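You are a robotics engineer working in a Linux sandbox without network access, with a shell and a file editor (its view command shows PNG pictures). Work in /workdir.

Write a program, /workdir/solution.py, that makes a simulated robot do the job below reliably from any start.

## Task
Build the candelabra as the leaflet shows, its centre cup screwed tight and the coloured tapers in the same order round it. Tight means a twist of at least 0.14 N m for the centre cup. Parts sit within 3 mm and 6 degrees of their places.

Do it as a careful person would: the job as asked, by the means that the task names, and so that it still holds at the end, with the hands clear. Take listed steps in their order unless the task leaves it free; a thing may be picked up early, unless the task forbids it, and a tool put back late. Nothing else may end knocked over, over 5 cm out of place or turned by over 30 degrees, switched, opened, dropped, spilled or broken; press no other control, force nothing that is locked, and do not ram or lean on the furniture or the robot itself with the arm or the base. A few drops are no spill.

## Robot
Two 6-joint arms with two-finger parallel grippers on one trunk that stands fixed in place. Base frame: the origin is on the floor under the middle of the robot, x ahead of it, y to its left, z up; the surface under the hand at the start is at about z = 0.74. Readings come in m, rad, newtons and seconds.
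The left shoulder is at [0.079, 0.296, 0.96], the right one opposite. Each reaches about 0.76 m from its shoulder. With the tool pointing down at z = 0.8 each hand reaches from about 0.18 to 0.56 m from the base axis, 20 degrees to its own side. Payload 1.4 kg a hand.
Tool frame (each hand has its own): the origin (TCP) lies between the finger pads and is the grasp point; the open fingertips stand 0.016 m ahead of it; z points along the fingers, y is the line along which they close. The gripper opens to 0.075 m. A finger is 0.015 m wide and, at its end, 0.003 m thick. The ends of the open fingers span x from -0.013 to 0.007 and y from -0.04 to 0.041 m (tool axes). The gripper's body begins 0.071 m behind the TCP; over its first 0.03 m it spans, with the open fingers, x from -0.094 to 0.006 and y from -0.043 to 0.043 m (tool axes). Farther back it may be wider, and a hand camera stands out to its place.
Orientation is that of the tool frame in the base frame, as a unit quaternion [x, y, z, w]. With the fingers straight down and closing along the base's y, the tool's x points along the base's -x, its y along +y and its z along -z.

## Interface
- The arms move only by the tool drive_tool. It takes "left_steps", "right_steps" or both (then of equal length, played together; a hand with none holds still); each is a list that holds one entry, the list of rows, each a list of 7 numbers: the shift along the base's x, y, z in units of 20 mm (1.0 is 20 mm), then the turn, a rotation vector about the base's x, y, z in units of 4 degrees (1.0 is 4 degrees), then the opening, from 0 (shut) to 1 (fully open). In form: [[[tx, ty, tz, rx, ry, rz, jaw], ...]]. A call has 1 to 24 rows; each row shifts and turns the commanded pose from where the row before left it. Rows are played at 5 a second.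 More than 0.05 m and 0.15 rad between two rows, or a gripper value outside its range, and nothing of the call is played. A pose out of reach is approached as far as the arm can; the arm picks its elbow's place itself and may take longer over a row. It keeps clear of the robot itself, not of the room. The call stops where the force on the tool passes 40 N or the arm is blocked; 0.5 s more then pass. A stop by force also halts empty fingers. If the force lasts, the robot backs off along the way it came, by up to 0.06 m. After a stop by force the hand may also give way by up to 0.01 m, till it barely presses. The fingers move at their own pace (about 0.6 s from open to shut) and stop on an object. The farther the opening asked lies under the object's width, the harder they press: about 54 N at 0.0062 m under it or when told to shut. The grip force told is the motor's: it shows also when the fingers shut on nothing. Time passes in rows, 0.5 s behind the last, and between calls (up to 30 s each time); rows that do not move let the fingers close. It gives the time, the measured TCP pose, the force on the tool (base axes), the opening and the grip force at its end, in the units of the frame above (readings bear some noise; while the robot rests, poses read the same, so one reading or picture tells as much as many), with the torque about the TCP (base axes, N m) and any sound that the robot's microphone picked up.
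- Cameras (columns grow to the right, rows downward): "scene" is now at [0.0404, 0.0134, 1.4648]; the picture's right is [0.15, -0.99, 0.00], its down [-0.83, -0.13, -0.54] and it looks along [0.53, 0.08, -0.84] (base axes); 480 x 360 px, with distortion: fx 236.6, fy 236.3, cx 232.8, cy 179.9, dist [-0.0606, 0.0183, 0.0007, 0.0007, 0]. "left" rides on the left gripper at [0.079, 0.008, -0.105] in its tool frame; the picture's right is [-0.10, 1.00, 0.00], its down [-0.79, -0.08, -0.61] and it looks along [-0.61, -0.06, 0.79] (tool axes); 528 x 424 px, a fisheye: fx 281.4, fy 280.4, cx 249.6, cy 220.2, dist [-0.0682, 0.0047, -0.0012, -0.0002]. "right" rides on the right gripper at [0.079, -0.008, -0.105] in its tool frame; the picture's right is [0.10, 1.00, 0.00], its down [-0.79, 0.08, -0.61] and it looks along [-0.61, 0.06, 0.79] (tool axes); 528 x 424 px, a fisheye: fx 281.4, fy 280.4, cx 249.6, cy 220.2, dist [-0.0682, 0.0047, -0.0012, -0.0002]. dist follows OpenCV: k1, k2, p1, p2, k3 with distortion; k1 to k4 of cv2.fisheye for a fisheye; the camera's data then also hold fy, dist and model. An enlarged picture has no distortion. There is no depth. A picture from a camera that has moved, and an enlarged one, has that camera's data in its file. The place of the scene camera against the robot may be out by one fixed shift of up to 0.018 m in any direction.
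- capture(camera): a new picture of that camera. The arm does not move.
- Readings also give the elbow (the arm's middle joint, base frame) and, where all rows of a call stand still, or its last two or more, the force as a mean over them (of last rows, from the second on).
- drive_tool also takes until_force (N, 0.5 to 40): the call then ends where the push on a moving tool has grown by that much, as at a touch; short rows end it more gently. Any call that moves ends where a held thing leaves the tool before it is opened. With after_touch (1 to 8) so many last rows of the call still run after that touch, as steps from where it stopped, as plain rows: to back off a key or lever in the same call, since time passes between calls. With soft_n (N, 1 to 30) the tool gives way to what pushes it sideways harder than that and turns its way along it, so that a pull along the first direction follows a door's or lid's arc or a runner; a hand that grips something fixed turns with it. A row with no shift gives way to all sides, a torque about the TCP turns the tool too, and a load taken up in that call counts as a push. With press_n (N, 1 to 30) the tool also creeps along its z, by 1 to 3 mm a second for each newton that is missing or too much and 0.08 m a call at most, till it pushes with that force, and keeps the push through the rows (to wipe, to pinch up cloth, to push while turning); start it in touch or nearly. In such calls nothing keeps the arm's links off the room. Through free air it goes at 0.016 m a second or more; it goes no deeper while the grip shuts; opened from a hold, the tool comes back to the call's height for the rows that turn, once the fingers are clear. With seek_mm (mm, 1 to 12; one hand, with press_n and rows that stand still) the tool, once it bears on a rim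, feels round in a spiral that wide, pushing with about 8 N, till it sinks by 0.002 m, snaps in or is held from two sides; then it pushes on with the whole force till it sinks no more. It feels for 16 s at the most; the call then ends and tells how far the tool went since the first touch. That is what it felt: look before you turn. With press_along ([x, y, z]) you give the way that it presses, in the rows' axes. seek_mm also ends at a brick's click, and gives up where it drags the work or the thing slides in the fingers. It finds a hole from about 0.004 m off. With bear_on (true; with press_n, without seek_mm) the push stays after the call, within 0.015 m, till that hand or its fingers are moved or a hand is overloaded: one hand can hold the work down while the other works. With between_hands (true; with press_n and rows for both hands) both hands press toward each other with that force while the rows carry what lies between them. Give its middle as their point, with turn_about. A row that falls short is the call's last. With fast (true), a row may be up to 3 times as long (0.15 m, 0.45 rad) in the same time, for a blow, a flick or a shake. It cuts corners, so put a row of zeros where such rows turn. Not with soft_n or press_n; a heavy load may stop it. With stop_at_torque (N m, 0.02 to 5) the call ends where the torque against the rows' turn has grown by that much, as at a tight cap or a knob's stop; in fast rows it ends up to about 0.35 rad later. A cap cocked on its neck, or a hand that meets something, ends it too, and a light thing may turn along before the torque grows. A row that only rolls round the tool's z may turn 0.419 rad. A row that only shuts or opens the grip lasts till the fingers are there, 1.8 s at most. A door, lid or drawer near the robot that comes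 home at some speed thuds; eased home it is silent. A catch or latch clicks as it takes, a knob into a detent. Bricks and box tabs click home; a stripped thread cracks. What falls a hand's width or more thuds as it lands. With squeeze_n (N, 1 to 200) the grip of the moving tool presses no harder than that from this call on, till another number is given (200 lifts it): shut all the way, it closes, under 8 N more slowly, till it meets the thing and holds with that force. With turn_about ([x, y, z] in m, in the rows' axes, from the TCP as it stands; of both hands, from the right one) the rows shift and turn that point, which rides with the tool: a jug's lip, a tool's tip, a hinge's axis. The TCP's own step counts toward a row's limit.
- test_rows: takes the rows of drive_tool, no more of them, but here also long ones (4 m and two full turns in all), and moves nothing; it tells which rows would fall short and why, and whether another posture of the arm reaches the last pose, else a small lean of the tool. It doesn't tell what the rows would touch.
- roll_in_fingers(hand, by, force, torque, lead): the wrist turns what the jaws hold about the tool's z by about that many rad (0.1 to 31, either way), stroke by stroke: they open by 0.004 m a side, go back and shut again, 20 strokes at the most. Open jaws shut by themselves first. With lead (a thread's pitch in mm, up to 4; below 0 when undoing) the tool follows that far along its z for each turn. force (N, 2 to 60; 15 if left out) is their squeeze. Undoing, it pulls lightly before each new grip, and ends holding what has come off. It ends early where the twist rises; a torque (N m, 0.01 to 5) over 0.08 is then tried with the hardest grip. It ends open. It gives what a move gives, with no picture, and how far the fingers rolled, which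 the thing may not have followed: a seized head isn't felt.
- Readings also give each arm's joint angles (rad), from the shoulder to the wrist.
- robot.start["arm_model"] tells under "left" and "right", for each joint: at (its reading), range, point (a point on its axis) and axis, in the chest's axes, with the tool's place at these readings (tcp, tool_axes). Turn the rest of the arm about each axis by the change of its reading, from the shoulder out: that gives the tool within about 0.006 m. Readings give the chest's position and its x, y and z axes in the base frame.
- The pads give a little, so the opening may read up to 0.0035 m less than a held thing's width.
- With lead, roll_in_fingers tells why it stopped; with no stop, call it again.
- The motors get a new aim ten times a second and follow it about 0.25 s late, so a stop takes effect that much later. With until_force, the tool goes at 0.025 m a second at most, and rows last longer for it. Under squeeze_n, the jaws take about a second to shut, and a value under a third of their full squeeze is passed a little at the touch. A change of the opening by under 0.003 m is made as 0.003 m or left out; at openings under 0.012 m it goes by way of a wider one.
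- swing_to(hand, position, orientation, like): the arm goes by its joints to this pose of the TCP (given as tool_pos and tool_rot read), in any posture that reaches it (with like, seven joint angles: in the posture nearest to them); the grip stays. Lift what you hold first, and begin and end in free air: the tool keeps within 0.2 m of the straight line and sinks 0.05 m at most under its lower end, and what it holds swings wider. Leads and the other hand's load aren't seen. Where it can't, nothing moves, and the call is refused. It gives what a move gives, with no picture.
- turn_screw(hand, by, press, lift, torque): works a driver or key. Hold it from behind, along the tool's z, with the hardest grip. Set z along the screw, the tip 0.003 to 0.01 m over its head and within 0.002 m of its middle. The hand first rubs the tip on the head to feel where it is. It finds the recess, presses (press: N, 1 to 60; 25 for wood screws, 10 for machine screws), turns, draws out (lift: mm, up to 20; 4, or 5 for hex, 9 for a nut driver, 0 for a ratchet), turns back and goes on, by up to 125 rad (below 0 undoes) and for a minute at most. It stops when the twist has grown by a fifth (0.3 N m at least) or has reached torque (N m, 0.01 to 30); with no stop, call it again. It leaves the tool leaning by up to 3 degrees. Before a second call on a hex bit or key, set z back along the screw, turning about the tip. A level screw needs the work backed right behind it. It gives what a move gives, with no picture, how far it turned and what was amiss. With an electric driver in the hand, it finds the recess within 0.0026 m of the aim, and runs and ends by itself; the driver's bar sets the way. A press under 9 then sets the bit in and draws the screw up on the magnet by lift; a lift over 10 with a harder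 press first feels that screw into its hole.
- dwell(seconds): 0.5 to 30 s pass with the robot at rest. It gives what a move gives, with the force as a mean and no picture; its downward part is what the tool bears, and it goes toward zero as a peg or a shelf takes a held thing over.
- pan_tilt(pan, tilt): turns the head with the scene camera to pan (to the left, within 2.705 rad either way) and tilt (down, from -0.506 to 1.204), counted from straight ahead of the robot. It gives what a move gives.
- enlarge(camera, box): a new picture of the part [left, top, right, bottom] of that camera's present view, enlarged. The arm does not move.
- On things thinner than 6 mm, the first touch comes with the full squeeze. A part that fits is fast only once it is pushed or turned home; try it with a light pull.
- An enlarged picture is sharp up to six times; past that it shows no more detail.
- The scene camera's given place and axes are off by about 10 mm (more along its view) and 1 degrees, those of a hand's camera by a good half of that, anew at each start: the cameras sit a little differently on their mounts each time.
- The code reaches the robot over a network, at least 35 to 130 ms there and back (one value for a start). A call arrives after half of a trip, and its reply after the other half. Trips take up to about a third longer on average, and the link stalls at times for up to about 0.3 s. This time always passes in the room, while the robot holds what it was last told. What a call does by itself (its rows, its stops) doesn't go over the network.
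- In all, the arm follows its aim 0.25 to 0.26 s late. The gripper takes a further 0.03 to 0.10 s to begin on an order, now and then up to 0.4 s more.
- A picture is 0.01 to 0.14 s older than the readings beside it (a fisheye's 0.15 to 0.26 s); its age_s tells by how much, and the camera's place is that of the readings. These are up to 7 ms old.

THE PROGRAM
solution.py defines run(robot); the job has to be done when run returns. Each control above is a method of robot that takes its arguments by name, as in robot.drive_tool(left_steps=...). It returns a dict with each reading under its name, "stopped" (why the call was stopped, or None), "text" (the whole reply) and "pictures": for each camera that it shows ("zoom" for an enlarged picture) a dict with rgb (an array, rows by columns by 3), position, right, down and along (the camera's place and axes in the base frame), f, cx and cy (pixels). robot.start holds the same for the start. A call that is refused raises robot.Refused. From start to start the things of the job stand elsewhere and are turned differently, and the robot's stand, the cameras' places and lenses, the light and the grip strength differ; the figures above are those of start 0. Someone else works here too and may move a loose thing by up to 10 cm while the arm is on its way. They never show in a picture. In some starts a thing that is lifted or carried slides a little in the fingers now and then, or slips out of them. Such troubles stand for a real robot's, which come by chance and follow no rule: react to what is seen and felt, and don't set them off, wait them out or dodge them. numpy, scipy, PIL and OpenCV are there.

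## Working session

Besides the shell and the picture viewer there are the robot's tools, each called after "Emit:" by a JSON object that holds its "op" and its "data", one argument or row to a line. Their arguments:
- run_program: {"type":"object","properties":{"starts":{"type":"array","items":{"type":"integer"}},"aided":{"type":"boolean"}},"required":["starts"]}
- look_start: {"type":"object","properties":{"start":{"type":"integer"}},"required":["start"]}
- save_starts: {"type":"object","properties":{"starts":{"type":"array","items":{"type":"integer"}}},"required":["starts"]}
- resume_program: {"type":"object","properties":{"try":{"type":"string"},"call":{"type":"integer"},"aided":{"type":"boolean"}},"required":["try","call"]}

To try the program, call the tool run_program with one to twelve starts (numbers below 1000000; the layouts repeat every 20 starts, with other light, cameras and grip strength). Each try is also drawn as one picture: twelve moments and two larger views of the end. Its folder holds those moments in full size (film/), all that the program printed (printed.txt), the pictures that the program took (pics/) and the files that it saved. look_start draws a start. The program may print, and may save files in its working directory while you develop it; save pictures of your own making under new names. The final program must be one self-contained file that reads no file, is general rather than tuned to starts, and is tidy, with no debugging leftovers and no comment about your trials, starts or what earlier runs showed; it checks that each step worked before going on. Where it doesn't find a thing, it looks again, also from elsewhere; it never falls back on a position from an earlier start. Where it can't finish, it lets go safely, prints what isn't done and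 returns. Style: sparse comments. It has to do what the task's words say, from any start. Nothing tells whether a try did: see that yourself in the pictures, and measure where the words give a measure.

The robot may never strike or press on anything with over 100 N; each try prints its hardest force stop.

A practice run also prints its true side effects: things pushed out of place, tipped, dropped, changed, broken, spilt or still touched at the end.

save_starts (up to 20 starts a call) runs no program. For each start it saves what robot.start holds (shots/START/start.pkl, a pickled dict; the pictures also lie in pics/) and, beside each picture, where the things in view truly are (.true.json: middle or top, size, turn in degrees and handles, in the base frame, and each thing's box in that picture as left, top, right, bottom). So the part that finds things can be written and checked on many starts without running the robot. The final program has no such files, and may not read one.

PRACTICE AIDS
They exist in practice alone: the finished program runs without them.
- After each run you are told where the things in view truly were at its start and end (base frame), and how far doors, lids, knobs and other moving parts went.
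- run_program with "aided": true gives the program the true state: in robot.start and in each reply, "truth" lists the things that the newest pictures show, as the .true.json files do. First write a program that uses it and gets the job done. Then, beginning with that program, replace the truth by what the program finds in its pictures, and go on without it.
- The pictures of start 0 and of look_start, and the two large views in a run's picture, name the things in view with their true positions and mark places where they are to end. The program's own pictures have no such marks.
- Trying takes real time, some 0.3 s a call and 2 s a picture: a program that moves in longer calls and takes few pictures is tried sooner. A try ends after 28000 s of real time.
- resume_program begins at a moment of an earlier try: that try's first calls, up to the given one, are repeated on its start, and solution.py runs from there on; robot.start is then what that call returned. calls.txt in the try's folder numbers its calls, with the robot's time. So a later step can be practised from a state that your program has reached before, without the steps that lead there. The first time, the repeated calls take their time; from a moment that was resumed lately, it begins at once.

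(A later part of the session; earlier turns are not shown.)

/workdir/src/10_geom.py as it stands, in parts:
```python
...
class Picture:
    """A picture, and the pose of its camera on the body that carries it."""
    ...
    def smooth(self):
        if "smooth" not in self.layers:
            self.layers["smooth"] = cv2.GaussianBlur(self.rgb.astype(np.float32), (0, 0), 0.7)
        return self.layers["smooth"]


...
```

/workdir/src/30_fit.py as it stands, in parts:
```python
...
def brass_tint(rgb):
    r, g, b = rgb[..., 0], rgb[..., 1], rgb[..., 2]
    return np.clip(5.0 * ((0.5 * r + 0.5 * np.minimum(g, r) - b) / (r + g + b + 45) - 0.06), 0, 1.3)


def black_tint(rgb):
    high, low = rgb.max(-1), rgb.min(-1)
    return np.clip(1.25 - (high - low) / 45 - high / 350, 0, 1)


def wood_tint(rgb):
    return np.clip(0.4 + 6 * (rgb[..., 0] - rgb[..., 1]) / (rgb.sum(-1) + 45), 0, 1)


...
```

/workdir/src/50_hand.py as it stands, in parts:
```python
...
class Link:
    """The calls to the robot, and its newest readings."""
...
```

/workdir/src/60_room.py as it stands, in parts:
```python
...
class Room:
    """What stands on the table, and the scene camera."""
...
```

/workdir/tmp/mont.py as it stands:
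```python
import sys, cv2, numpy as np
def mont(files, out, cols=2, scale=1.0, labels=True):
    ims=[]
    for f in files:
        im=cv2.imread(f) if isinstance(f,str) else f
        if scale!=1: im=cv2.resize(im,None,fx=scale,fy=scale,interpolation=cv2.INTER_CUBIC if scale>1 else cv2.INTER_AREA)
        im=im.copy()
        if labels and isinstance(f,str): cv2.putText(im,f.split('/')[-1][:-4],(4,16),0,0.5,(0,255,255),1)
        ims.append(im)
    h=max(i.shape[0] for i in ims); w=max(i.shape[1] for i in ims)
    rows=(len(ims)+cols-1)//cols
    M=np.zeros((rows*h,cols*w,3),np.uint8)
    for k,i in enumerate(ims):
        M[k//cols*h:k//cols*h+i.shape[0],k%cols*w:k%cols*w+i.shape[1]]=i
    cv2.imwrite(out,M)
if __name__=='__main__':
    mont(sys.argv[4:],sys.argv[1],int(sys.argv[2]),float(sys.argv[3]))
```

Emit:
{"op": "run_program", "data": {
  "starts": [2,3,4,5,8,9,10,13,14,16,17,19]
}}

```text
start 2: the program ran to its end; ended at 7 s after 12 calls; force stops 0; side effects: none; picture: runs/007_start2/film.png
truly, at the start (base frame, m): candelabra foot middle [0.497, 0.048, 0.794], turned 27.0 degrees; candelabra arm middle [0.366, 0.442, 0.78], turned 90.0 degrees; candelabra arm middle [0.417, 0.443, 0.78], turned 90.0 degrees; candelabra arm middle [0.47, 0.443, 0.78], turned 90.0 degrees; candelabra arm middle [0.521, 0.443, 0.78], turned 90.0 degrees; candelabra arm middle [0.626, 0.385, 0.759], turned 100.0 degrees; drip dish middle [0.398, -0.119, 0.754], turned 98.0 degrees; blue taper middle [0.61, -0.22, 0.807], turned -91.0 degrees; drip dish middle [0.377, -0.244, 0.754], turned -50.0 degrees; teal taper middle [0.551, -0.151, 0.807], turned -91.0 degrees; drip dish middle [0.389, -0.35, 0.752], turned 20.0 degrees; yellow taper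 middle [0.608, -0.288, 0.807], turned -91.0 degrees; drip dish middle [0.477, -0.132, 0.754], turned -91.0 degrees; orange taper middle [0.548, -0.287, 0.807], turned -91.0 degrees; drip dish middle [0.475, -0.217, 0.754], turned -91.0 degrees; pink taper middle [0.611, -0.152, 0.807], turned -91.0 degrees
truly, at the end (base frame, m): candelabra foot middle [0.497, 0.048, 0.794], turned 27.0 degrees; candelabra arm middle [0.366, 0.442, 0.78], turned 90.0 degrees; candelabra arm middle [0.417, 0.443, 0.78], turned 90.0 degrees; candelabra arm middle [0.47, 0.443, 0.78], turned 90.0 degrees; candelabra arm middle [0.521, 0.443, 0.78], turned 90.0 degrees; candelabra arm middle [0.626, 0.385, 0.759], turned 100.0 degrees; drip dish middle [0.398, -0.119, 0.754], turned 98.0 degrees; blue taper middle [0.61, -0.22, 0.807], turned -91.0 degrees; drip dish middle [0.377, -0.244, 0.754], turned -50.0 degrees; teal taper middle [0.551, -0.151, 0.807], turned -91.0 degrees; drip dish middle [0.389, -0.35, 0.752], turned 20.0 degrees; yellow taper middle [0.608, -0.288, 0.807], turned -91.0 degrees; drip dish middle [0.477, -0.132, 0.754], turned -91.0 degrees; orange taper middle [0.548, -0.287, 0.807], turned -91.0 degrees; drip dish middle [0.475, -0.217, 0.754], turned -91.0 degrees; pink taper middle [0.611, -0.152, 0.807], turned -91.0 degrees

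start 3: the program ran to its end; ended at 7 s after 12 calls; force stops 0; side effects: none; picture: runs/007_start3/film.png
truly, at the start (base frame, m): candelabra foot middle [0.516, 0.082, 0.794], turned -45.0 degrees; candelabra arm middle [0.341, 0.357, 0.78], turned 90.0 degrees; candelabra arm middle [0.393, 0.357, 0.78], turned 90.0 degrees; candelabra arm middle [0.445, 0.357, 0.78], turned 90.0 degrees; candelabra arm middle [0.497, 0.357, 0.78], turned 90.0 degrees; candelabra arm middle [0.603, 0.405, 0.765], turned -83.0 degrees; drip dish middle [0.341, -0.136, 0.754], turned -5.0 degrees; blue taper middle [0.558, -0.276, 0.807], turned -93.0 degrees; drip dish middle [0.338, -0.263, 0.754], turned -93.0 degrees; teal taper middle [0.502, -0.205, 0.807], turned -93.0 degrees; drip dish middle [0.333, -0.348, 0.754], turned -93.0 degrees; yellow taper middle [0.554, -0.344, 0.807], turned -93.0 degrees; drip dish middle [0.428, -0.183, 0.754], turned -93.0 degrees; orange taper middle [0.494, -0.341, 0.807], turned -93.0 degrees; drip dish middle [0.423, -0.268, 0.754], turned -93.0 degrees; pink taper middle [0.562, -0.208, 0.807], turned -93.0 degrees
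truly, at the end (base frame, m): candelabra foot middle [0.516, 0.082, 0.794], turned -45.0 degrees; candelabra arm middle [0.341, 0.357, 0.78], turned 90.0 degrees; candelabra arm middle [0.393, 0.357, 0.78], turned 90.0 degrees; candelabra arm middle [0.445, 0.357, 0.78], turned 90.0 degrees; candelabra arm middle [0.497, 0.357, 0.78], turned 90.0 degrees; candelabra arm middle [0.603, 0.405, 0.765], turned -83.0 degrees; drip dish middle [0.341, -0.136, 0.754], turned -5.0 degrees; blue taper middle [0.558, -0.276, 0.807], turned -93.0 degrees; drip dish middle [0.338, -0.263, 0.754], turned -93.0 degrees; teal taper middle [0.502, -0.205, 0.807], turned -93.0 degrees; drip dish middle [0.333, -0.348, 0.754], turned -93.0 degrees; yellow taper middle [0.554, -0.344, 0.807], turned -93.0 degrees; drip dish middle [0.428, -0.183, 0.754], turned -93.0 degrees; orange taper middle [0.494, -0.341, 0.807], turned -93.0 degrees; drip dish middle [0.423, -0.268, 0.754], turned -93.0 degrees; pink taper middle [0.562, -0.208, 0.807], turned -93.0 degrees

start 4: the program ran to its end; ended at 7 s after 12 calls; force stops 0; side effects: none; picture: runs/007_start4/film.png
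truly, at the start (base frame, m): candelabra foot middle [0.501, 0.056, 0.794], turned -163.0 degrees; candelabra arm middle [0.593, 0.494, 0.765], turned 2.0 degrees; candelabra arm middle [0.443, 0.407, 0.78], turned 90.0 degrees; candelabra arm middle [0.495, 0.407, 0.78], turned 90.0 degrees; candelabra arm middle [0.547, 0.407, 0.78], turned 90.0 degrees; candelabra arm middle [0.599, 0.407, 0.78], turned 90.0 degrees; drip dish middle [0.389, -0.082, 0.753], turned 178.0 degrees; blue taper middle [0.61, -0.215, 0.807], turned -90.0 degrees; drip dish middle [0.376, -0.185, 0.754], turned -15.0 degrees; teal taper middle [0.55, -0.147, 0.807], turned -90.0 degrees; drip dish middle [0.491, -0.347, 0.753], turned 3.0 degrees; yellow taper middle [0.61, -0.283, 0.807], turned -90.0 degrees; drip dish middle [0.487, -0.138, 0.754], turned 39.0 degrees; orange taper middle [0.55, -0.283, 0.807], turned -90.0 degrees; drip dish middle [0.471, -0.266, 0.754], turned -66.0 degrees; pink taper middle [0.61, -0.147, 0.807], turned -90.0 degrees
truly, at the end (base frame, m): candelabra foot middle [0.501, 0.056, 0.794], turned -163.0 degrees; candelabra arm middle [0.593, 0.494, 0.765], turned 2.0 degrees; candelabra arm middle [0.443, 0.407, 0.78], turned 90.0 degrees; candelabra arm middle [0.495, 0.407, 0.78], turned 90.0 degrees; candelabra arm middle [0.547, 0.407, 0.78], turned 90.0 degrees; candelabra arm middle [0.599, 0.407, 0.78], turned 90.0 degrees; drip dish middle [0.389, -0.082, 0.753], turned 178.0 degrees; blue taper middle [0.61, -0.215, 0.807], turned -90.0 degrees; drip dish middle [0.376, -0.185, 0.754], turned -15.0 degrees; teal taper middle [0.55, -0.147, 0.807], turned -90.0 degrees; drip dish middle [0.491, -0.347, 0.753], turned 3.0 degrees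; yellow taper middle [0.61, -0.283, 0.807], turned -90.0 degrees; drip dish middle [0.487, -0.138, 0.754], turned 39.0 degrees; orange taper middle [0.55, -0.283, 0.807], turned -90.0 degrees; drip dish middle [0.471, -0.266, 0.754], turned -66.0 degrees; pink taper middle [0.61, -0.147, 0.807], turned -90.0 degrees

start 5: the program ran to its end; ended at 7 s after 12 calls; force stops 0; side effects: none; picture: runs/007_start5/film.png
truly, at the start (base frame, m): candelabra foot middle [0.459, 0.15, 0.794], turned -16.0 degrees; candelabra arm middle [0.335, 0.514, 0.78], turned 91.0 degrees; candelabra arm middle [0.527, 0.339, 0.759], turned 117.0 degrees; candelabra arm middle [0.439, 0.516, 0.78], turned 91.0 degrees; candelabra arm middle [0.491, 0.517, 0.78], turned 91.0 degrees; candelabra arm middle [0.543, 0.517, 0.78], turned 91.0 degrees; drip dish middle [0.334, 0.003, 0.754], turned -64.0 degrees; blue taper middle [0.56, -0.115, 0.807], turned -90.0 degrees; drip dish middle [0.329, -0.085, 0.754], turned 90.0 degrees; teal taper middle [0.5, -0.047, 0.807], turned -90.0 degrees; drip dish middle [0.34, -0.2, 0.754], turned -90.0 degrees; yellow taper middle [0.56, -0.183, 0.807], turned -90.0 degrees; drip dish middle [0.425, -0.03, 0.754], turned -90.0 degrees; orange taper middle [0.5, -0.183, 0.807], turned -90.0 degrees; drip dish middle [0.425, -0.115, 0.754], turned -90.0 degrees; pink taper middle [0.56, -0.047, 0.807], turned -90.0 degrees
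truly, at the end (base frame, m): candelabra foot middle [0.459, 0.15, 0.794], turned -16.0 degrees; candelabra arm middle [0.335, 0.514, 0.78], turned 91.0 degrees; candelabra arm middle [0.527, 0.339, 0.759], turned 117.0 degrees; candelabra arm middle [0.439, 0.516, 0.78], turned 91.0 degrees; candelabra arm middle [0.491, 0.517, 0.78], turned 91.0 degrees; candelabra arm middle [0.543, 0.517, 0.78], turned 91.0 degrees; drip dish middle [0.334, 0.003, 0.754], turned -64.0 degrees; blue taper middle [0.56, -0.115, 0.807], turned -90.0 degrees; drip dish middle [0.329, -0.085, 0.754], turned 90.0 degrees; teal taper middle [0.5, -0.047, 0.807], turned -90.0 degrees; drip dish middle [0.34, -0.2, 0.754], turned -90.0 degrees; yellow taper middle [0.56, -0.183, 0.807], turned -90.0 degrees; drip dish middle [0.425, -0.03, 0.754], turned -90.0 degrees; orange taper middle [0.5, -0.183, 0.807], turned -90.0 degrees; drip dish middle [0.425, -0.115, 0.754], turned -90.0 degrees; pink taper middle [0.56, -0.047, 0.807], turned -90.0 degrees

start 8: the program ran to its end; ended at 8 s after 12 calls; force stops 0; side effects: none; picture: runs/007_start8/film.png
truly, at the start (base frame, m): candelabra foot middle [0.525, 0.138, 0.794], turned -108.0 degrees; candelabra arm middle [0.265, 0.424, 0.753], turned 66.0 degrees; candelabra arm middle [0.406, 0.41, 0.78], turned 99.0 degrees; candelabra arm middle [0.458, 0.418, 0.78], turned 99.0 degrees; candelabra arm middle [0.509, 0.426, 0.78], turned 99.0 degrees; candelabra arm middle [0.561, 0.434, 0.78], turned 99.0 degrees; drip dish middle [0.33, -0.148, 0.754], turned -87.0 degrees; blue taper middle [0.554, -0.22, 0.807], turned -87.0 degrees; drip dish middle [0.335, -0.233, 0.754], turned -87.0 degrees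; teal taper middle [0.491, -0.156, 0.807], turned -87.0 degrees; drip dish middle [0.339, -0.318, 0.754], turned -87.0 degrees; yellow taper middle [0.558, -0.288, 0.807], turned -87.0 degrees; drip dish middle [0.415, -0.143, 0.754], turned -87.0 degrees; orange taper middle [0.498, -0.292, 0.807], turned -87.0 degrees; drip dish middle [0.419, -0.228, 0.754], turned -87.0 degrees; pink taper middle [0.55, -0.153, 0.807], turned -87.0 degrees
truly, at the end (base frame, m): candelabra foot middle [0.525, 0.138, 0.794], turned -108.0 degrees; candelabra arm middle [0.265, 0.424, 0.753], turned 66.0 degrees; candelabra arm middle [0.406, 0.41, 0.78], turned 99.0 degrees; candelabra arm middle [0.458, 0.418, 0.78], turned 99.0 degrees; candelabra arm middle [0.509, 0.426, 0.78], turned 99.0 degrees; candelabra arm middle [0.561, 0.434, 0.78], turned 99.0 degrees; drip dish middle [0.33, -0.148, 0.754], turned -87.0 degrees; blue taper middle [0.554, -0.22, 0.807], turned -87.0 degrees; drip dish middle [0.335, -0.233, 0.754], turned -87.0 degrees; teal taper middle [0.491, -0.156, 0.807], turned -87.0 degrees; drip dish middle [0.339, -0.318, 0.754], turned -87.0 degrees; yellow taper middle [0.558, -0.288, 0.807], turned -87.0 degrees; drip dish middle [0.415, -0.143, 0.754], turned -87.0 degrees; orange taper middle [0.498, -0.292, 0.807], turned -87.0 degrees; drip dish middle [0.419, -0.228, 0.754], turned -87.0 degrees; pink taper middle [0.55, -0.153, 0.807], turned -87.0 degrees

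start 9: the program ran to its end; ended at 7 s after 12 calls; force stops 0; side effects: none; picture: runs/007_start9/film.png
truly, at the start (base frame, m): candelabra foot middle [0.442, 0.15, 0.794], turned 177.0 degrees; candelabra arm middle [0.357, 0.332, 0.759], turned 93.0 degrees; candelabra arm middle [0.386, 0.481, 0.78], turned 97.0 degrees; candelabra arm middle [0.437, 0.488, 0.78], turned 97.0 degrees; candelabra arm middle [0.489, 0.494, 0.78], turned 97.0 degrees; candelabra arm middle [0.541, 0.5, 0.78], turned 97.0 degrees; drip dish middle [0.34, -0.08, 0.754], turned -90.0 degrees; blue taper middle [0.56, -0.165, 0.807], turned -90.0 degrees; drip dish middle [0.34, -0.165, 0.754], turned -90.0 degrees; teal taper middle [0.5, -0.097, 0.807], turned -90.0 degrees; drip dish middle [0.33, -0.272, 0.754], turned -121.0 degrees; yellow taper middle [0.56, -0.233, 0.807], turned -90.0 degrees; drip dish middle [0.431, -0.052, 0.754], turned -178.0 degrees; orange taper middle [0.5, -0.233, 0.807], turned -90.0 degrees; drip dish middle [0.425, -0.165, 0.754], turned -90.0 degrees; pink taper middle [0.56, -0.097, 0.807], turned -90.0 degrees
truly, at the end (base frame, m): candelabra foot middle [0.442, 0.15, 0.794], turned 177.0 degrees; candelabra arm middle [0.357, 0.332, 0.759], turned 93.0 degrees; candelabra arm middle [0.386, 0.481, 0.78], turned 97.0 degrees; candelabra arm middle [0.437, 0.488, 0.78], turned 97.0 degrees; candelabra arm middle [0.489, 0.494, 0.78], turned 97.0 degrees; candelabra arm middle [0.541, 0.5, 0.78], turned 97.0 degrees; drip dish middle [0.34, -0.08, 0.754], turned -90.0 degrees; blue taper middle [0.56, -0.165, 0.807], turned -90.0 degrees; drip dish middle [0.34, -0.165, 0.754], turned -90.0 degrees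; teal taper middle [0.5, -0.097, 0.807], turned -90.0 degrees; drip dish middle [0.33, -0.272, 0.754], turned -121.0 degrees; yellow taper middle [0.56, -0.233, 0.807], turned -90.0 degrees; drip dish middle [0.431, -0.052, 0.754], turned -178.0 degrees; orange taper middle [0.5, -0.233, 0.807], turned -90.0 degrees; drip dish middle [0.425, -0.165, 0.754], turned -90.0 degrees; pink taper middle [0.56, -0.097, 0.807], turned -90.0 degrees

start 10: the program ran to its end; ended at 7 s after 12 calls; force stops 0; side effects: none; picture: runs/007_start10/film.png
truly, at the start (base frame, m): candelabra foot middle [0.504, 0.072, 0.794], turned -59.0 degrees; candelabra arm middle [0.313, 0.412, 0.759], turned 94.0 degrees; candelabra arm middle [0.393, 0.407, 0.78], turned 90.0 degrees; candelabra arm middle [0.445, 0.407, 0.78], turned 90.0 degrees; candelabra arm middle [0.497, 0.407, 0.78], turned 90.0 degrees; candelabra arm middle [0.601, 0.267, 0.765], turned -101.0 degrees; drip dish middle [0.329, -0.099, 0.754], turned -56.0 degrees; blue taper middle [0.548, -0.222, 0.807], turned -92.0 degrees; drip dish middle [0.328, -0.214, 0.754], turned -92.0 degrees; teal taper middle [0.49, -0.152, 0.807], turned -92.0 degrees; drip dish middle [0.329, -0.316, 0.754], turned -131.0 degrees; yellow taper middle [0.545, -0.29, 0.807], turned -92.0 degrees; drip dish middle [0.416, -0.132, 0.754], turned -92.0 degrees; orange taper middle [0.485, -0.288, 0.807], turned -92.0 degrees; drip dish middle [0.413, -0.217, 0.754], turned -92.0 degrees; pink taper middle [0.55, -0.154, 0.807], turned -92.0 degrees
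truly, at the end (base frame, m): candelabra foot middle [0.504, 0.072, 0.794], turned -59.0 degrees; candelabra arm middle [0.313, 0.412, 0.759], turned 94.0 degrees; candelabra arm middle [0.393, 0.407, 0.78], turned 90.0 degrees; candelabra arm middle [0.445, 0.407, 0.78], turned 90.0 degrees; candelabra arm middle [0.497, 0.407, 0.78], turned 90.0 degrees; candelabra arm middle [0.601, 0.267, 0.765], turned -101.0 degrees; drip dish middle [0.329, -0.099, 0.754], turned -56.0 degrees; blue taper middle [0.548, -0.222, 0.807], turned -92.0 degrees; drip dish middle [0.328, -0.214, 0.754], turned -92.0 degrees; teal taper middle [0.49, -0.152, 0.807], turned -92.0 degrees; drip dish middle [0.329, -0.316, 0.754], turned -131.0 degrees; yellow taper middle [0.545, -0.29, 0.807], turned -92.0 degrees; drip dish middle [0.416, -0.132, 0.754], turned -92.0 degrees; orange taper middle [0.485, -0.288, 0.807], turned -92.0 degrees; drip dish middle [0.413, -0.217, 0.754], turned -92.0 degrees; pink taper middle [0.55, -0.154, 0.807], turned -92.0 degrees

start 13: the program ran to its end; ended at 7 s after 12 calls; force stops 0; side effects: none; picture: runs/007_start13/film.png
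truly, at the start (base frame, m): candelabra foot middle [0.469, 0.126, 0.794], turned 169.0 degrees; candelabra arm middle [0.308, 0.452, 0.78], turned 89.0 degrees; candelabra arm middle [0.359, 0.451, 0.78], turned 89.0 degrees; candelabra arm middle [0.411, 0.45, 0.78], turned 89.0 degrees; candelabra arm middle [0.53, 0.52, 0.758], turned -99.0 degrees; candelabra arm middle [0.591, 0.296, 0.765], turned 76.0 degrees; drip dish middle [0.348, -0.052, 0.754], turned 179.0 degrees; blue taper middle [0.556, -0.168, 0.807], turned -91.0 degrees; drip dish middle [0.336, -0.165, 0.754], turned -91.0 degrees; teal taper middle [0.497, -0.099, 0.807], turned -91.0 degrees; drip dish middle [0.331, -0.269, 0.754], turned -145.0 degrees; yellow taper middle [0.555, -0.236, 0.807], turned -91.0 degrees; drip dish middle [0.422, -0.081, 0.754], turned -91.0 degrees; orange taper middle [0.495, -0.235, 0.807], turned -91.0 degrees; drip dish middle [0.425, -0.206, 0.754], turned -95.0 degrees; pink taper middle [0.557, -0.1, 0.807], turned -91.0 degrees
truly, at the end (base frame, m): candelabra foot middle [0.469, 0.126, 0.794], turned 169.0 degrees; candelabra arm middle [0.308, 0.452, 0.78], turned 89.0 degrees; candelabra arm middle [0.359, 0.451, 0.78], turned 89.0 degrees; candelabra arm middle [0.411, 0.45, 0.78], turned 89.0 degrees; candelabra arm middle [0.53, 0.52, 0.758], turned -99.0 degrees; candelabra arm middle [0.591, 0.296, 0.765], turned 76.0 degrees; drip dish middle [0.348, -0.052, 0.754], turned 179.0 degrees; blue taper middle [0.556, -0.168, 0.807], turned -91.0 degrees; drip dish middle [0.336, -0.165, 0.754], turned -91.0 degrees; teal taper middle [0.497, -0.099, 0.807], turned -91.0 degrees; drip dish middle [0.331, -0.269, 0.754], turned -145.0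 degrees; yellow taper middle [0.555, -0.236, 0.807], turned -91.0 degrees; drip dish middle [0.422, -0.081, 0.754], turned -91.0 degrees; orange taper middle [0.495, -0.235, 0.807], turned -91.0 degrees; drip dish middle [0.425, -0.206, 0.754], turned -95.0 degrees; pink taper middle [0.557, -0.1, 0.807], turned -91.0 degrees

start 14: the program ran to its end; ended at 7 s after 12 calls; force stops 0; side effects: none; picture: runs/007_start14/film.png
truly, at the start (base frame, m): candelabra foot middle [0.506, 0.02, 0.794], turned 127.0 degrees; candelabra arm middle [0.357, 0.354, 0.759], turned -26.0 degrees; candelabra arm middle [0.435, 0.354, 0.78], turned 85.0 degrees; candelabra arm middle [0.487, 0.35, 0.78], turned 85.0 degrees; candelabra arm middle [0.538, 0.345, 0.78], turned 85.0 degrees; candelabra arm middle [0.671, 0.319, 0.753], turned -116.0 degrees; drip dish middle [0.378, -0.257, 0.754], turned -88.0 degrees; blue taper middle [0.601, -0.333, 0.807], turned -88.0 degrees; drip dish middle [0.381, -0.342, 0.754], turned -88.0 degrees; teal taper middle [0.538, -0.267, 0.807], turned -88.0 degrees; drip dish middle [0.385, -0.427, 0.754], turned -88.0 degrees; yellow taper middle [0.604, -0.401, 0.807], turned -88.0 degrees; drip dish middle [0.511, -0.203, 0.752], turned -146.0 degrees; orange taper middle [0.544, -0.403, 0.807], turned -88.0 degrees; drip dish middle [0.466, -0.338, 0.754], turned -88.0 degrees; pink taper middle [0.598, -0.265, 0.807], turned -88.0 degrees
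truly, at the end (base frame, m): candelabra foot middle [0.506, 0.02, 0.794], turned 127.0 degrees; candelabra arm middle [0.357, 0.354, 0.759], turned -26.0 degrees; candelabra arm middle [0.435, 0.354, 0.78], turned 85.0 degrees; candelabra arm middle [0.487, 0.35, 0.78], turned 85.0 degrees; candelabra arm middle [0.538, 0.345, 0.78], turned 85.0 degrees; candelabra arm middle [0.671, 0.319, 0.753], turned -116.0 degrees; drip dish middle [0.378, -0.257, 0.754], turned -88.0 degrees; blue taper middle [0.601, -0.333, 0.807], turned -88.0 degrees; drip dish middle [0.381, -0.342, 0.754], turned -88.0 degrees; teal taper middle [0.538, -0.267, 0.807], turned -88.0 degrees; drip dish middle [0.385, -0.427, 0.754], turned -88.0 degrees; yellow taper middle [0.604, -0.401, 0.807], turned -88.0 degrees; drip dish middle [0.511, -0.203, 0.752], turned -146.0 degrees; orange taper middle [0.544, -0.403, 0.807], turned -88.0 degrees; drip dish middle [0.466, -0.338, 0.754], turned -88.0 degrees; pink taper middle [0.598, -0.265, 0.807], turned -88.0 degrees

start 16: the program ran to its end; ended at 7 s after 12 calls; force stops 0; side effects: none; picture: runs/007_start16/film.png
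truly, at the start (base frame, m): candelabra foot middle [0.491, 0.184, 0.794], turned 61.0 degrees; candelabra arm middle [0.384, 0.364, 0.758], turned -110.0 degrees; candelabra arm middle [0.443, 0.507, 0.78], turned 90.0 degrees; candelabra arm middle [0.495, 0.507, 0.78], turned 90.0 degrees; candelabra arm middle [0.547, 0.507, 0.78], turned 90.0 degrees; candelabra arm middle [0.661, 0.53, 0.765], turned 99.0 degrees; drip dish middle [0.39, -0.03, 0.754], turned -90.0 degrees; blue taper middle [0.61, -0.115, 0.807], turned -90.0 degrees; drip dish middle [0.39, -0.115, 0.754], turned -90.0 degrees; teal taper middle [0.55, -0.047, 0.807], turned -90.0 degrees; drip dish middle [0.575, -0.247, 0.753], turned -165.0 degrees; yellow taper middle [0.61, -0.183, 0.807], turned -90.0 degrees; drip dish middle [0.475, -0.03, 0.754], turned -90.0 degrees; orange taper middle [0.55, -0.183, 0.807], turned -90.0 degrees; drip dish middle [0.475, -0.115, 0.754], turned -90.0 degrees; pink taper middle [0.61, -0.047, 0.807], turned -90.0 degrees
truly, at the end (base frame, m): candelabra foot middle [0.491, 0.184, 0.794], turned 61.0 degrees; candelabra arm middle [0.384, 0.364, 0.758], turned -110.0 degrees; candelabra arm middle [0.443, 0.507, 0.78], turned 90.0 degrees; candelabra arm middle [0.495, 0.507, 0.78], turned 90.0 degrees; candelabra arm middle [0.547, 0.507, 0.78], turned 90.0 degrees; candelabra arm middle [0.661, 0.53, 0.765], turned 99.0 degrees; drip dish middle [0.39, -0.03, 0.754], turned -90.0 degrees; blue taper middle [0.61, -0.115, 0.807], turned -90.0 degrees; drip dish middle [0.39, -0.115, 0.754], turned -90.0 degrees; teal taper middle [0.55, -0.047, 0.807], turned -90.0 degrees; drip dish middle [0.575, -0.247, 0.753], turned -165.0 degrees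; yellow taper middle [0.61, -0.183, 0.807], turned -90.0 degrees; drip dish middle [0.475, -0.03, 0.754], turned -90.0 degrees; orange taper middle [0.55, -0.183, 0.807], turned -90.0 degrees; drip dish middle [0.475, -0.115, 0.754], turned -90.0 degrees; pink taper middle [0.61, -0.047, 0.807], turned -90.0 degrees

start 17: the program ran to its end; ended at 8 s after 12 calls; force stops 0; side effects: none; picture: runs/007_start17/film.png
truly, at the start (base frame, m): candelabra foot middle [0.523, 0.034, 0.794], turned 36.0 degrees; candelabra arm middle [0.342, 0.238, 0.76], turned 86.0 degrees; candelabra arm middle [0.357, 0.392, 0.78], turned 86.0 degrees; candelabra arm middle [0.409, 0.388, 0.78], turned 86.0 degrees; candelabra arm middle [0.461, 0.385, 0.78], turned 86.0 degrees; candelabra arm middle [0.609, 0.338, 0.765], turned 109.0 degrees; drip dish middle [0.34, -0.152, 0.754], turned -172.0 degrees; blue taper middle [0.557, -0.27, 0.807], turned -92.0 degrees; drip dish middle [0.338, -0.262, 0.754], turned -92.0 degrees; teal taper middle [0.5, -0.2, 0.807], turned -92.0 degrees; drip dish middle [0.327, -0.391, 0.753], turned 49.0 degrees; yellow taper middle [0.555, -0.338, 0.807], turned -92.0 degrees; drip dish middle [0.426, -0.18, 0.754], turned -92.0 degrees; orange taper middle [0.495, -0.335, 0.807], turned -92.0 degrees; drip dish middle [0.423, -0.265, 0.754], turned -92.0 degrees; pink taper middle [0.56, -0.202, 0.807], turned -92.0 degrees
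truly, at the end (base frame, m): candelabra foot middle [0.523, 0.034, 0.794], turned 36.0 degrees; candelabra arm middle [0.342, 0.238, 0.76], turned 86.0 degrees; candelabra arm middle [0.357, 0.392, 0.78], turned 86.0 degrees; candelabra arm middle [0.409, 0.388, 0.78], turned 86.0 degrees; candelabra arm middle [0.461, 0.385, 0.78], turned 86.0 degrees; candelabra arm middle [0.609, 0.338, 0.765], turned 109.0 degrees; drip dish middle [0.34, -0.152, 0.754], turned -172.0 degrees; blue taper middle [0.557, -0.27, 0.807], turned -92.0 degrees; drip dish middle [0.338, -0.262, 0.754], turned -92.0 degrees; teal taper middle [0.5, -0.2, 0.807], turned -92.0 degrees; drip dish middle [0.327, -0.391, 0.753], turned 49.0 degrees; yellow taper middle [0.555, -0.338, 0.807], turned -92.0 degrees; drip dish middle [0.426, -0.18, 0.754], turned -92.0 degrees; orange taper middle [0.495, -0.335, 0.807], turned -92.0 degrees; drip dish middle [0.423, -0.265, 0.754], turned -92.0 degrees; pink taper middle [0.56, -0.202, 0.807], turned -92.0 degrees

start 19: the program ran to its end; ended at 7 s after 12 calls; force stops 0; side effects: none; picture: runs/007_start19/film.png
truly, at the start (base frame, m): candelabra foot middle [0.494, 0.128, 0.794], turned 172.0 degrees; candelabra arm middle [0.35, 0.525, 0.765], turned 64.0 degrees; candelabra arm middle [0.461, 0.472, 0.78], turned 92.0 degrees; candelabra arm middle [0.513, 0.474, 0.78], turned 92.0 degrees; candelabra arm middle [0.565, 0.476, 0.78], turned 92.0 degrees; candelabra arm middle [0.617, 0.478, 0.78], turned 92.0 degrees; drip dish middle [0.385, -0.162, 0.754], turned -94.0 degrees; blue taper middle [0.61, -0.165, 0.807], turned -90.0 degrees; drip dish middle [0.592, -0.299, 0.752], turned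 39.0 degrees; teal taper middle [0.55, -0.097, 0.807], turned -90.0 degrees; drip dish middle [0.393, -0.278, 0.754], turned 46.0 degrees; yellow taper middle [0.61, -0.233, 0.807], turned -90.0 degrees; drip dish middle [0.475, -0.08, 0.754], turned -90.0 degrees; orange taper middle [0.55, -0.233, 0.807], turned -90.0 degrees; drip dish middle [0.475, -0.165, 0.754], turned -90.0 degrees; pink taper middle [0.61, -0.097, 0.807], turned -90.0 degrees
truly, at the end (base frame, m): candelabra foot middle [0.494, 0.128, 0.794], turned 172.0 degrees; candelabra arm middle [0.35, 0.525, 0.765], turned 64.0 degrees; candelabra arm middle [0.461, 0.472, 0.78], turned 92.0 degrees; candelabra arm middle [0.513, 0.474, 0.78], turned 92.0 degrees; candelabra arm middle [0.565, 0.476, 0.78], turned 92.0 degrees; candelabra arm middle [0.617, 0.478, 0.78], turned 92.0 degrees; drip dish middle [0.385, -0.162, 0.754], turned -94.0 degrees; blue taper middle [0.61, -0.165, 0.807], turned -90.0 degrees; drip dish middle [0.592, -0.299, 0.752], turned 39.0 degrees; teal taper middle [0.55, -0.097, 0.807], turned -90.0 degrees; drip dish middle [0.393, -0.278, 0.754], turned 46.0 degrees; yellow taper middle [0.61, -0.233, 0.807], turned -90.0 degrees; drip dish middle [0.475, -0.08, 0.754], turned -90.0 degrees; orange taper middle [0.55, -0.233, 0.807], turned -90.0 degrees; drip dish middle [0.475, -0.165, 0.754], turned -90.0 degrees; pink taper middle [0.61, -0.097, 0.807], turned -90.0 degrees
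```

```bash
cd /workdir && cat >> dev/devlib.py <<'EOF'
import json
def truth(k): return json.load(open(glob.glob(f'/workdir/shots/{k%20}/pics/*scene.true.json')[0]))['things']
def survey_data(k):
    d=pickle.load(open(f'/workdir/runs/007_start{k}/survey.pkl','rb'))
    class R: start=d['start']
    link=Link(R); room=Room(link); m=d['mosaic']; room.head.T=m['T'].copy(); room.stated=m['T'].copy()
    return d,link,room,Picture(m,room.head,np.eye(4))
K12=[2,3,4,5,8,9,10,13,14,16,17,19]
EOF
cat > tmp/t.py <<'EOF'
exec(open('/workdir/dev/devlib.py').read())
ims=[]
for k in (5,10,16):
    d,link,room,pic=survey_data(k); print(pic.rgb.shape); rgb=pic.smooth()
    ims.append(pic.rgb[...,::-1])
    ims.append((np.dstack([black_tint(rgb),wood_tint(rgb),brass_tint(rgb)/1.3])*255).astype(np.uint8))
mont(ims,'tmp/a.png',2,0.7)
EOF
python3 tmp/t.py
```

```text
(566, 1340, 3)
(567, 1338, 3)
(563, 1335, 3)
```

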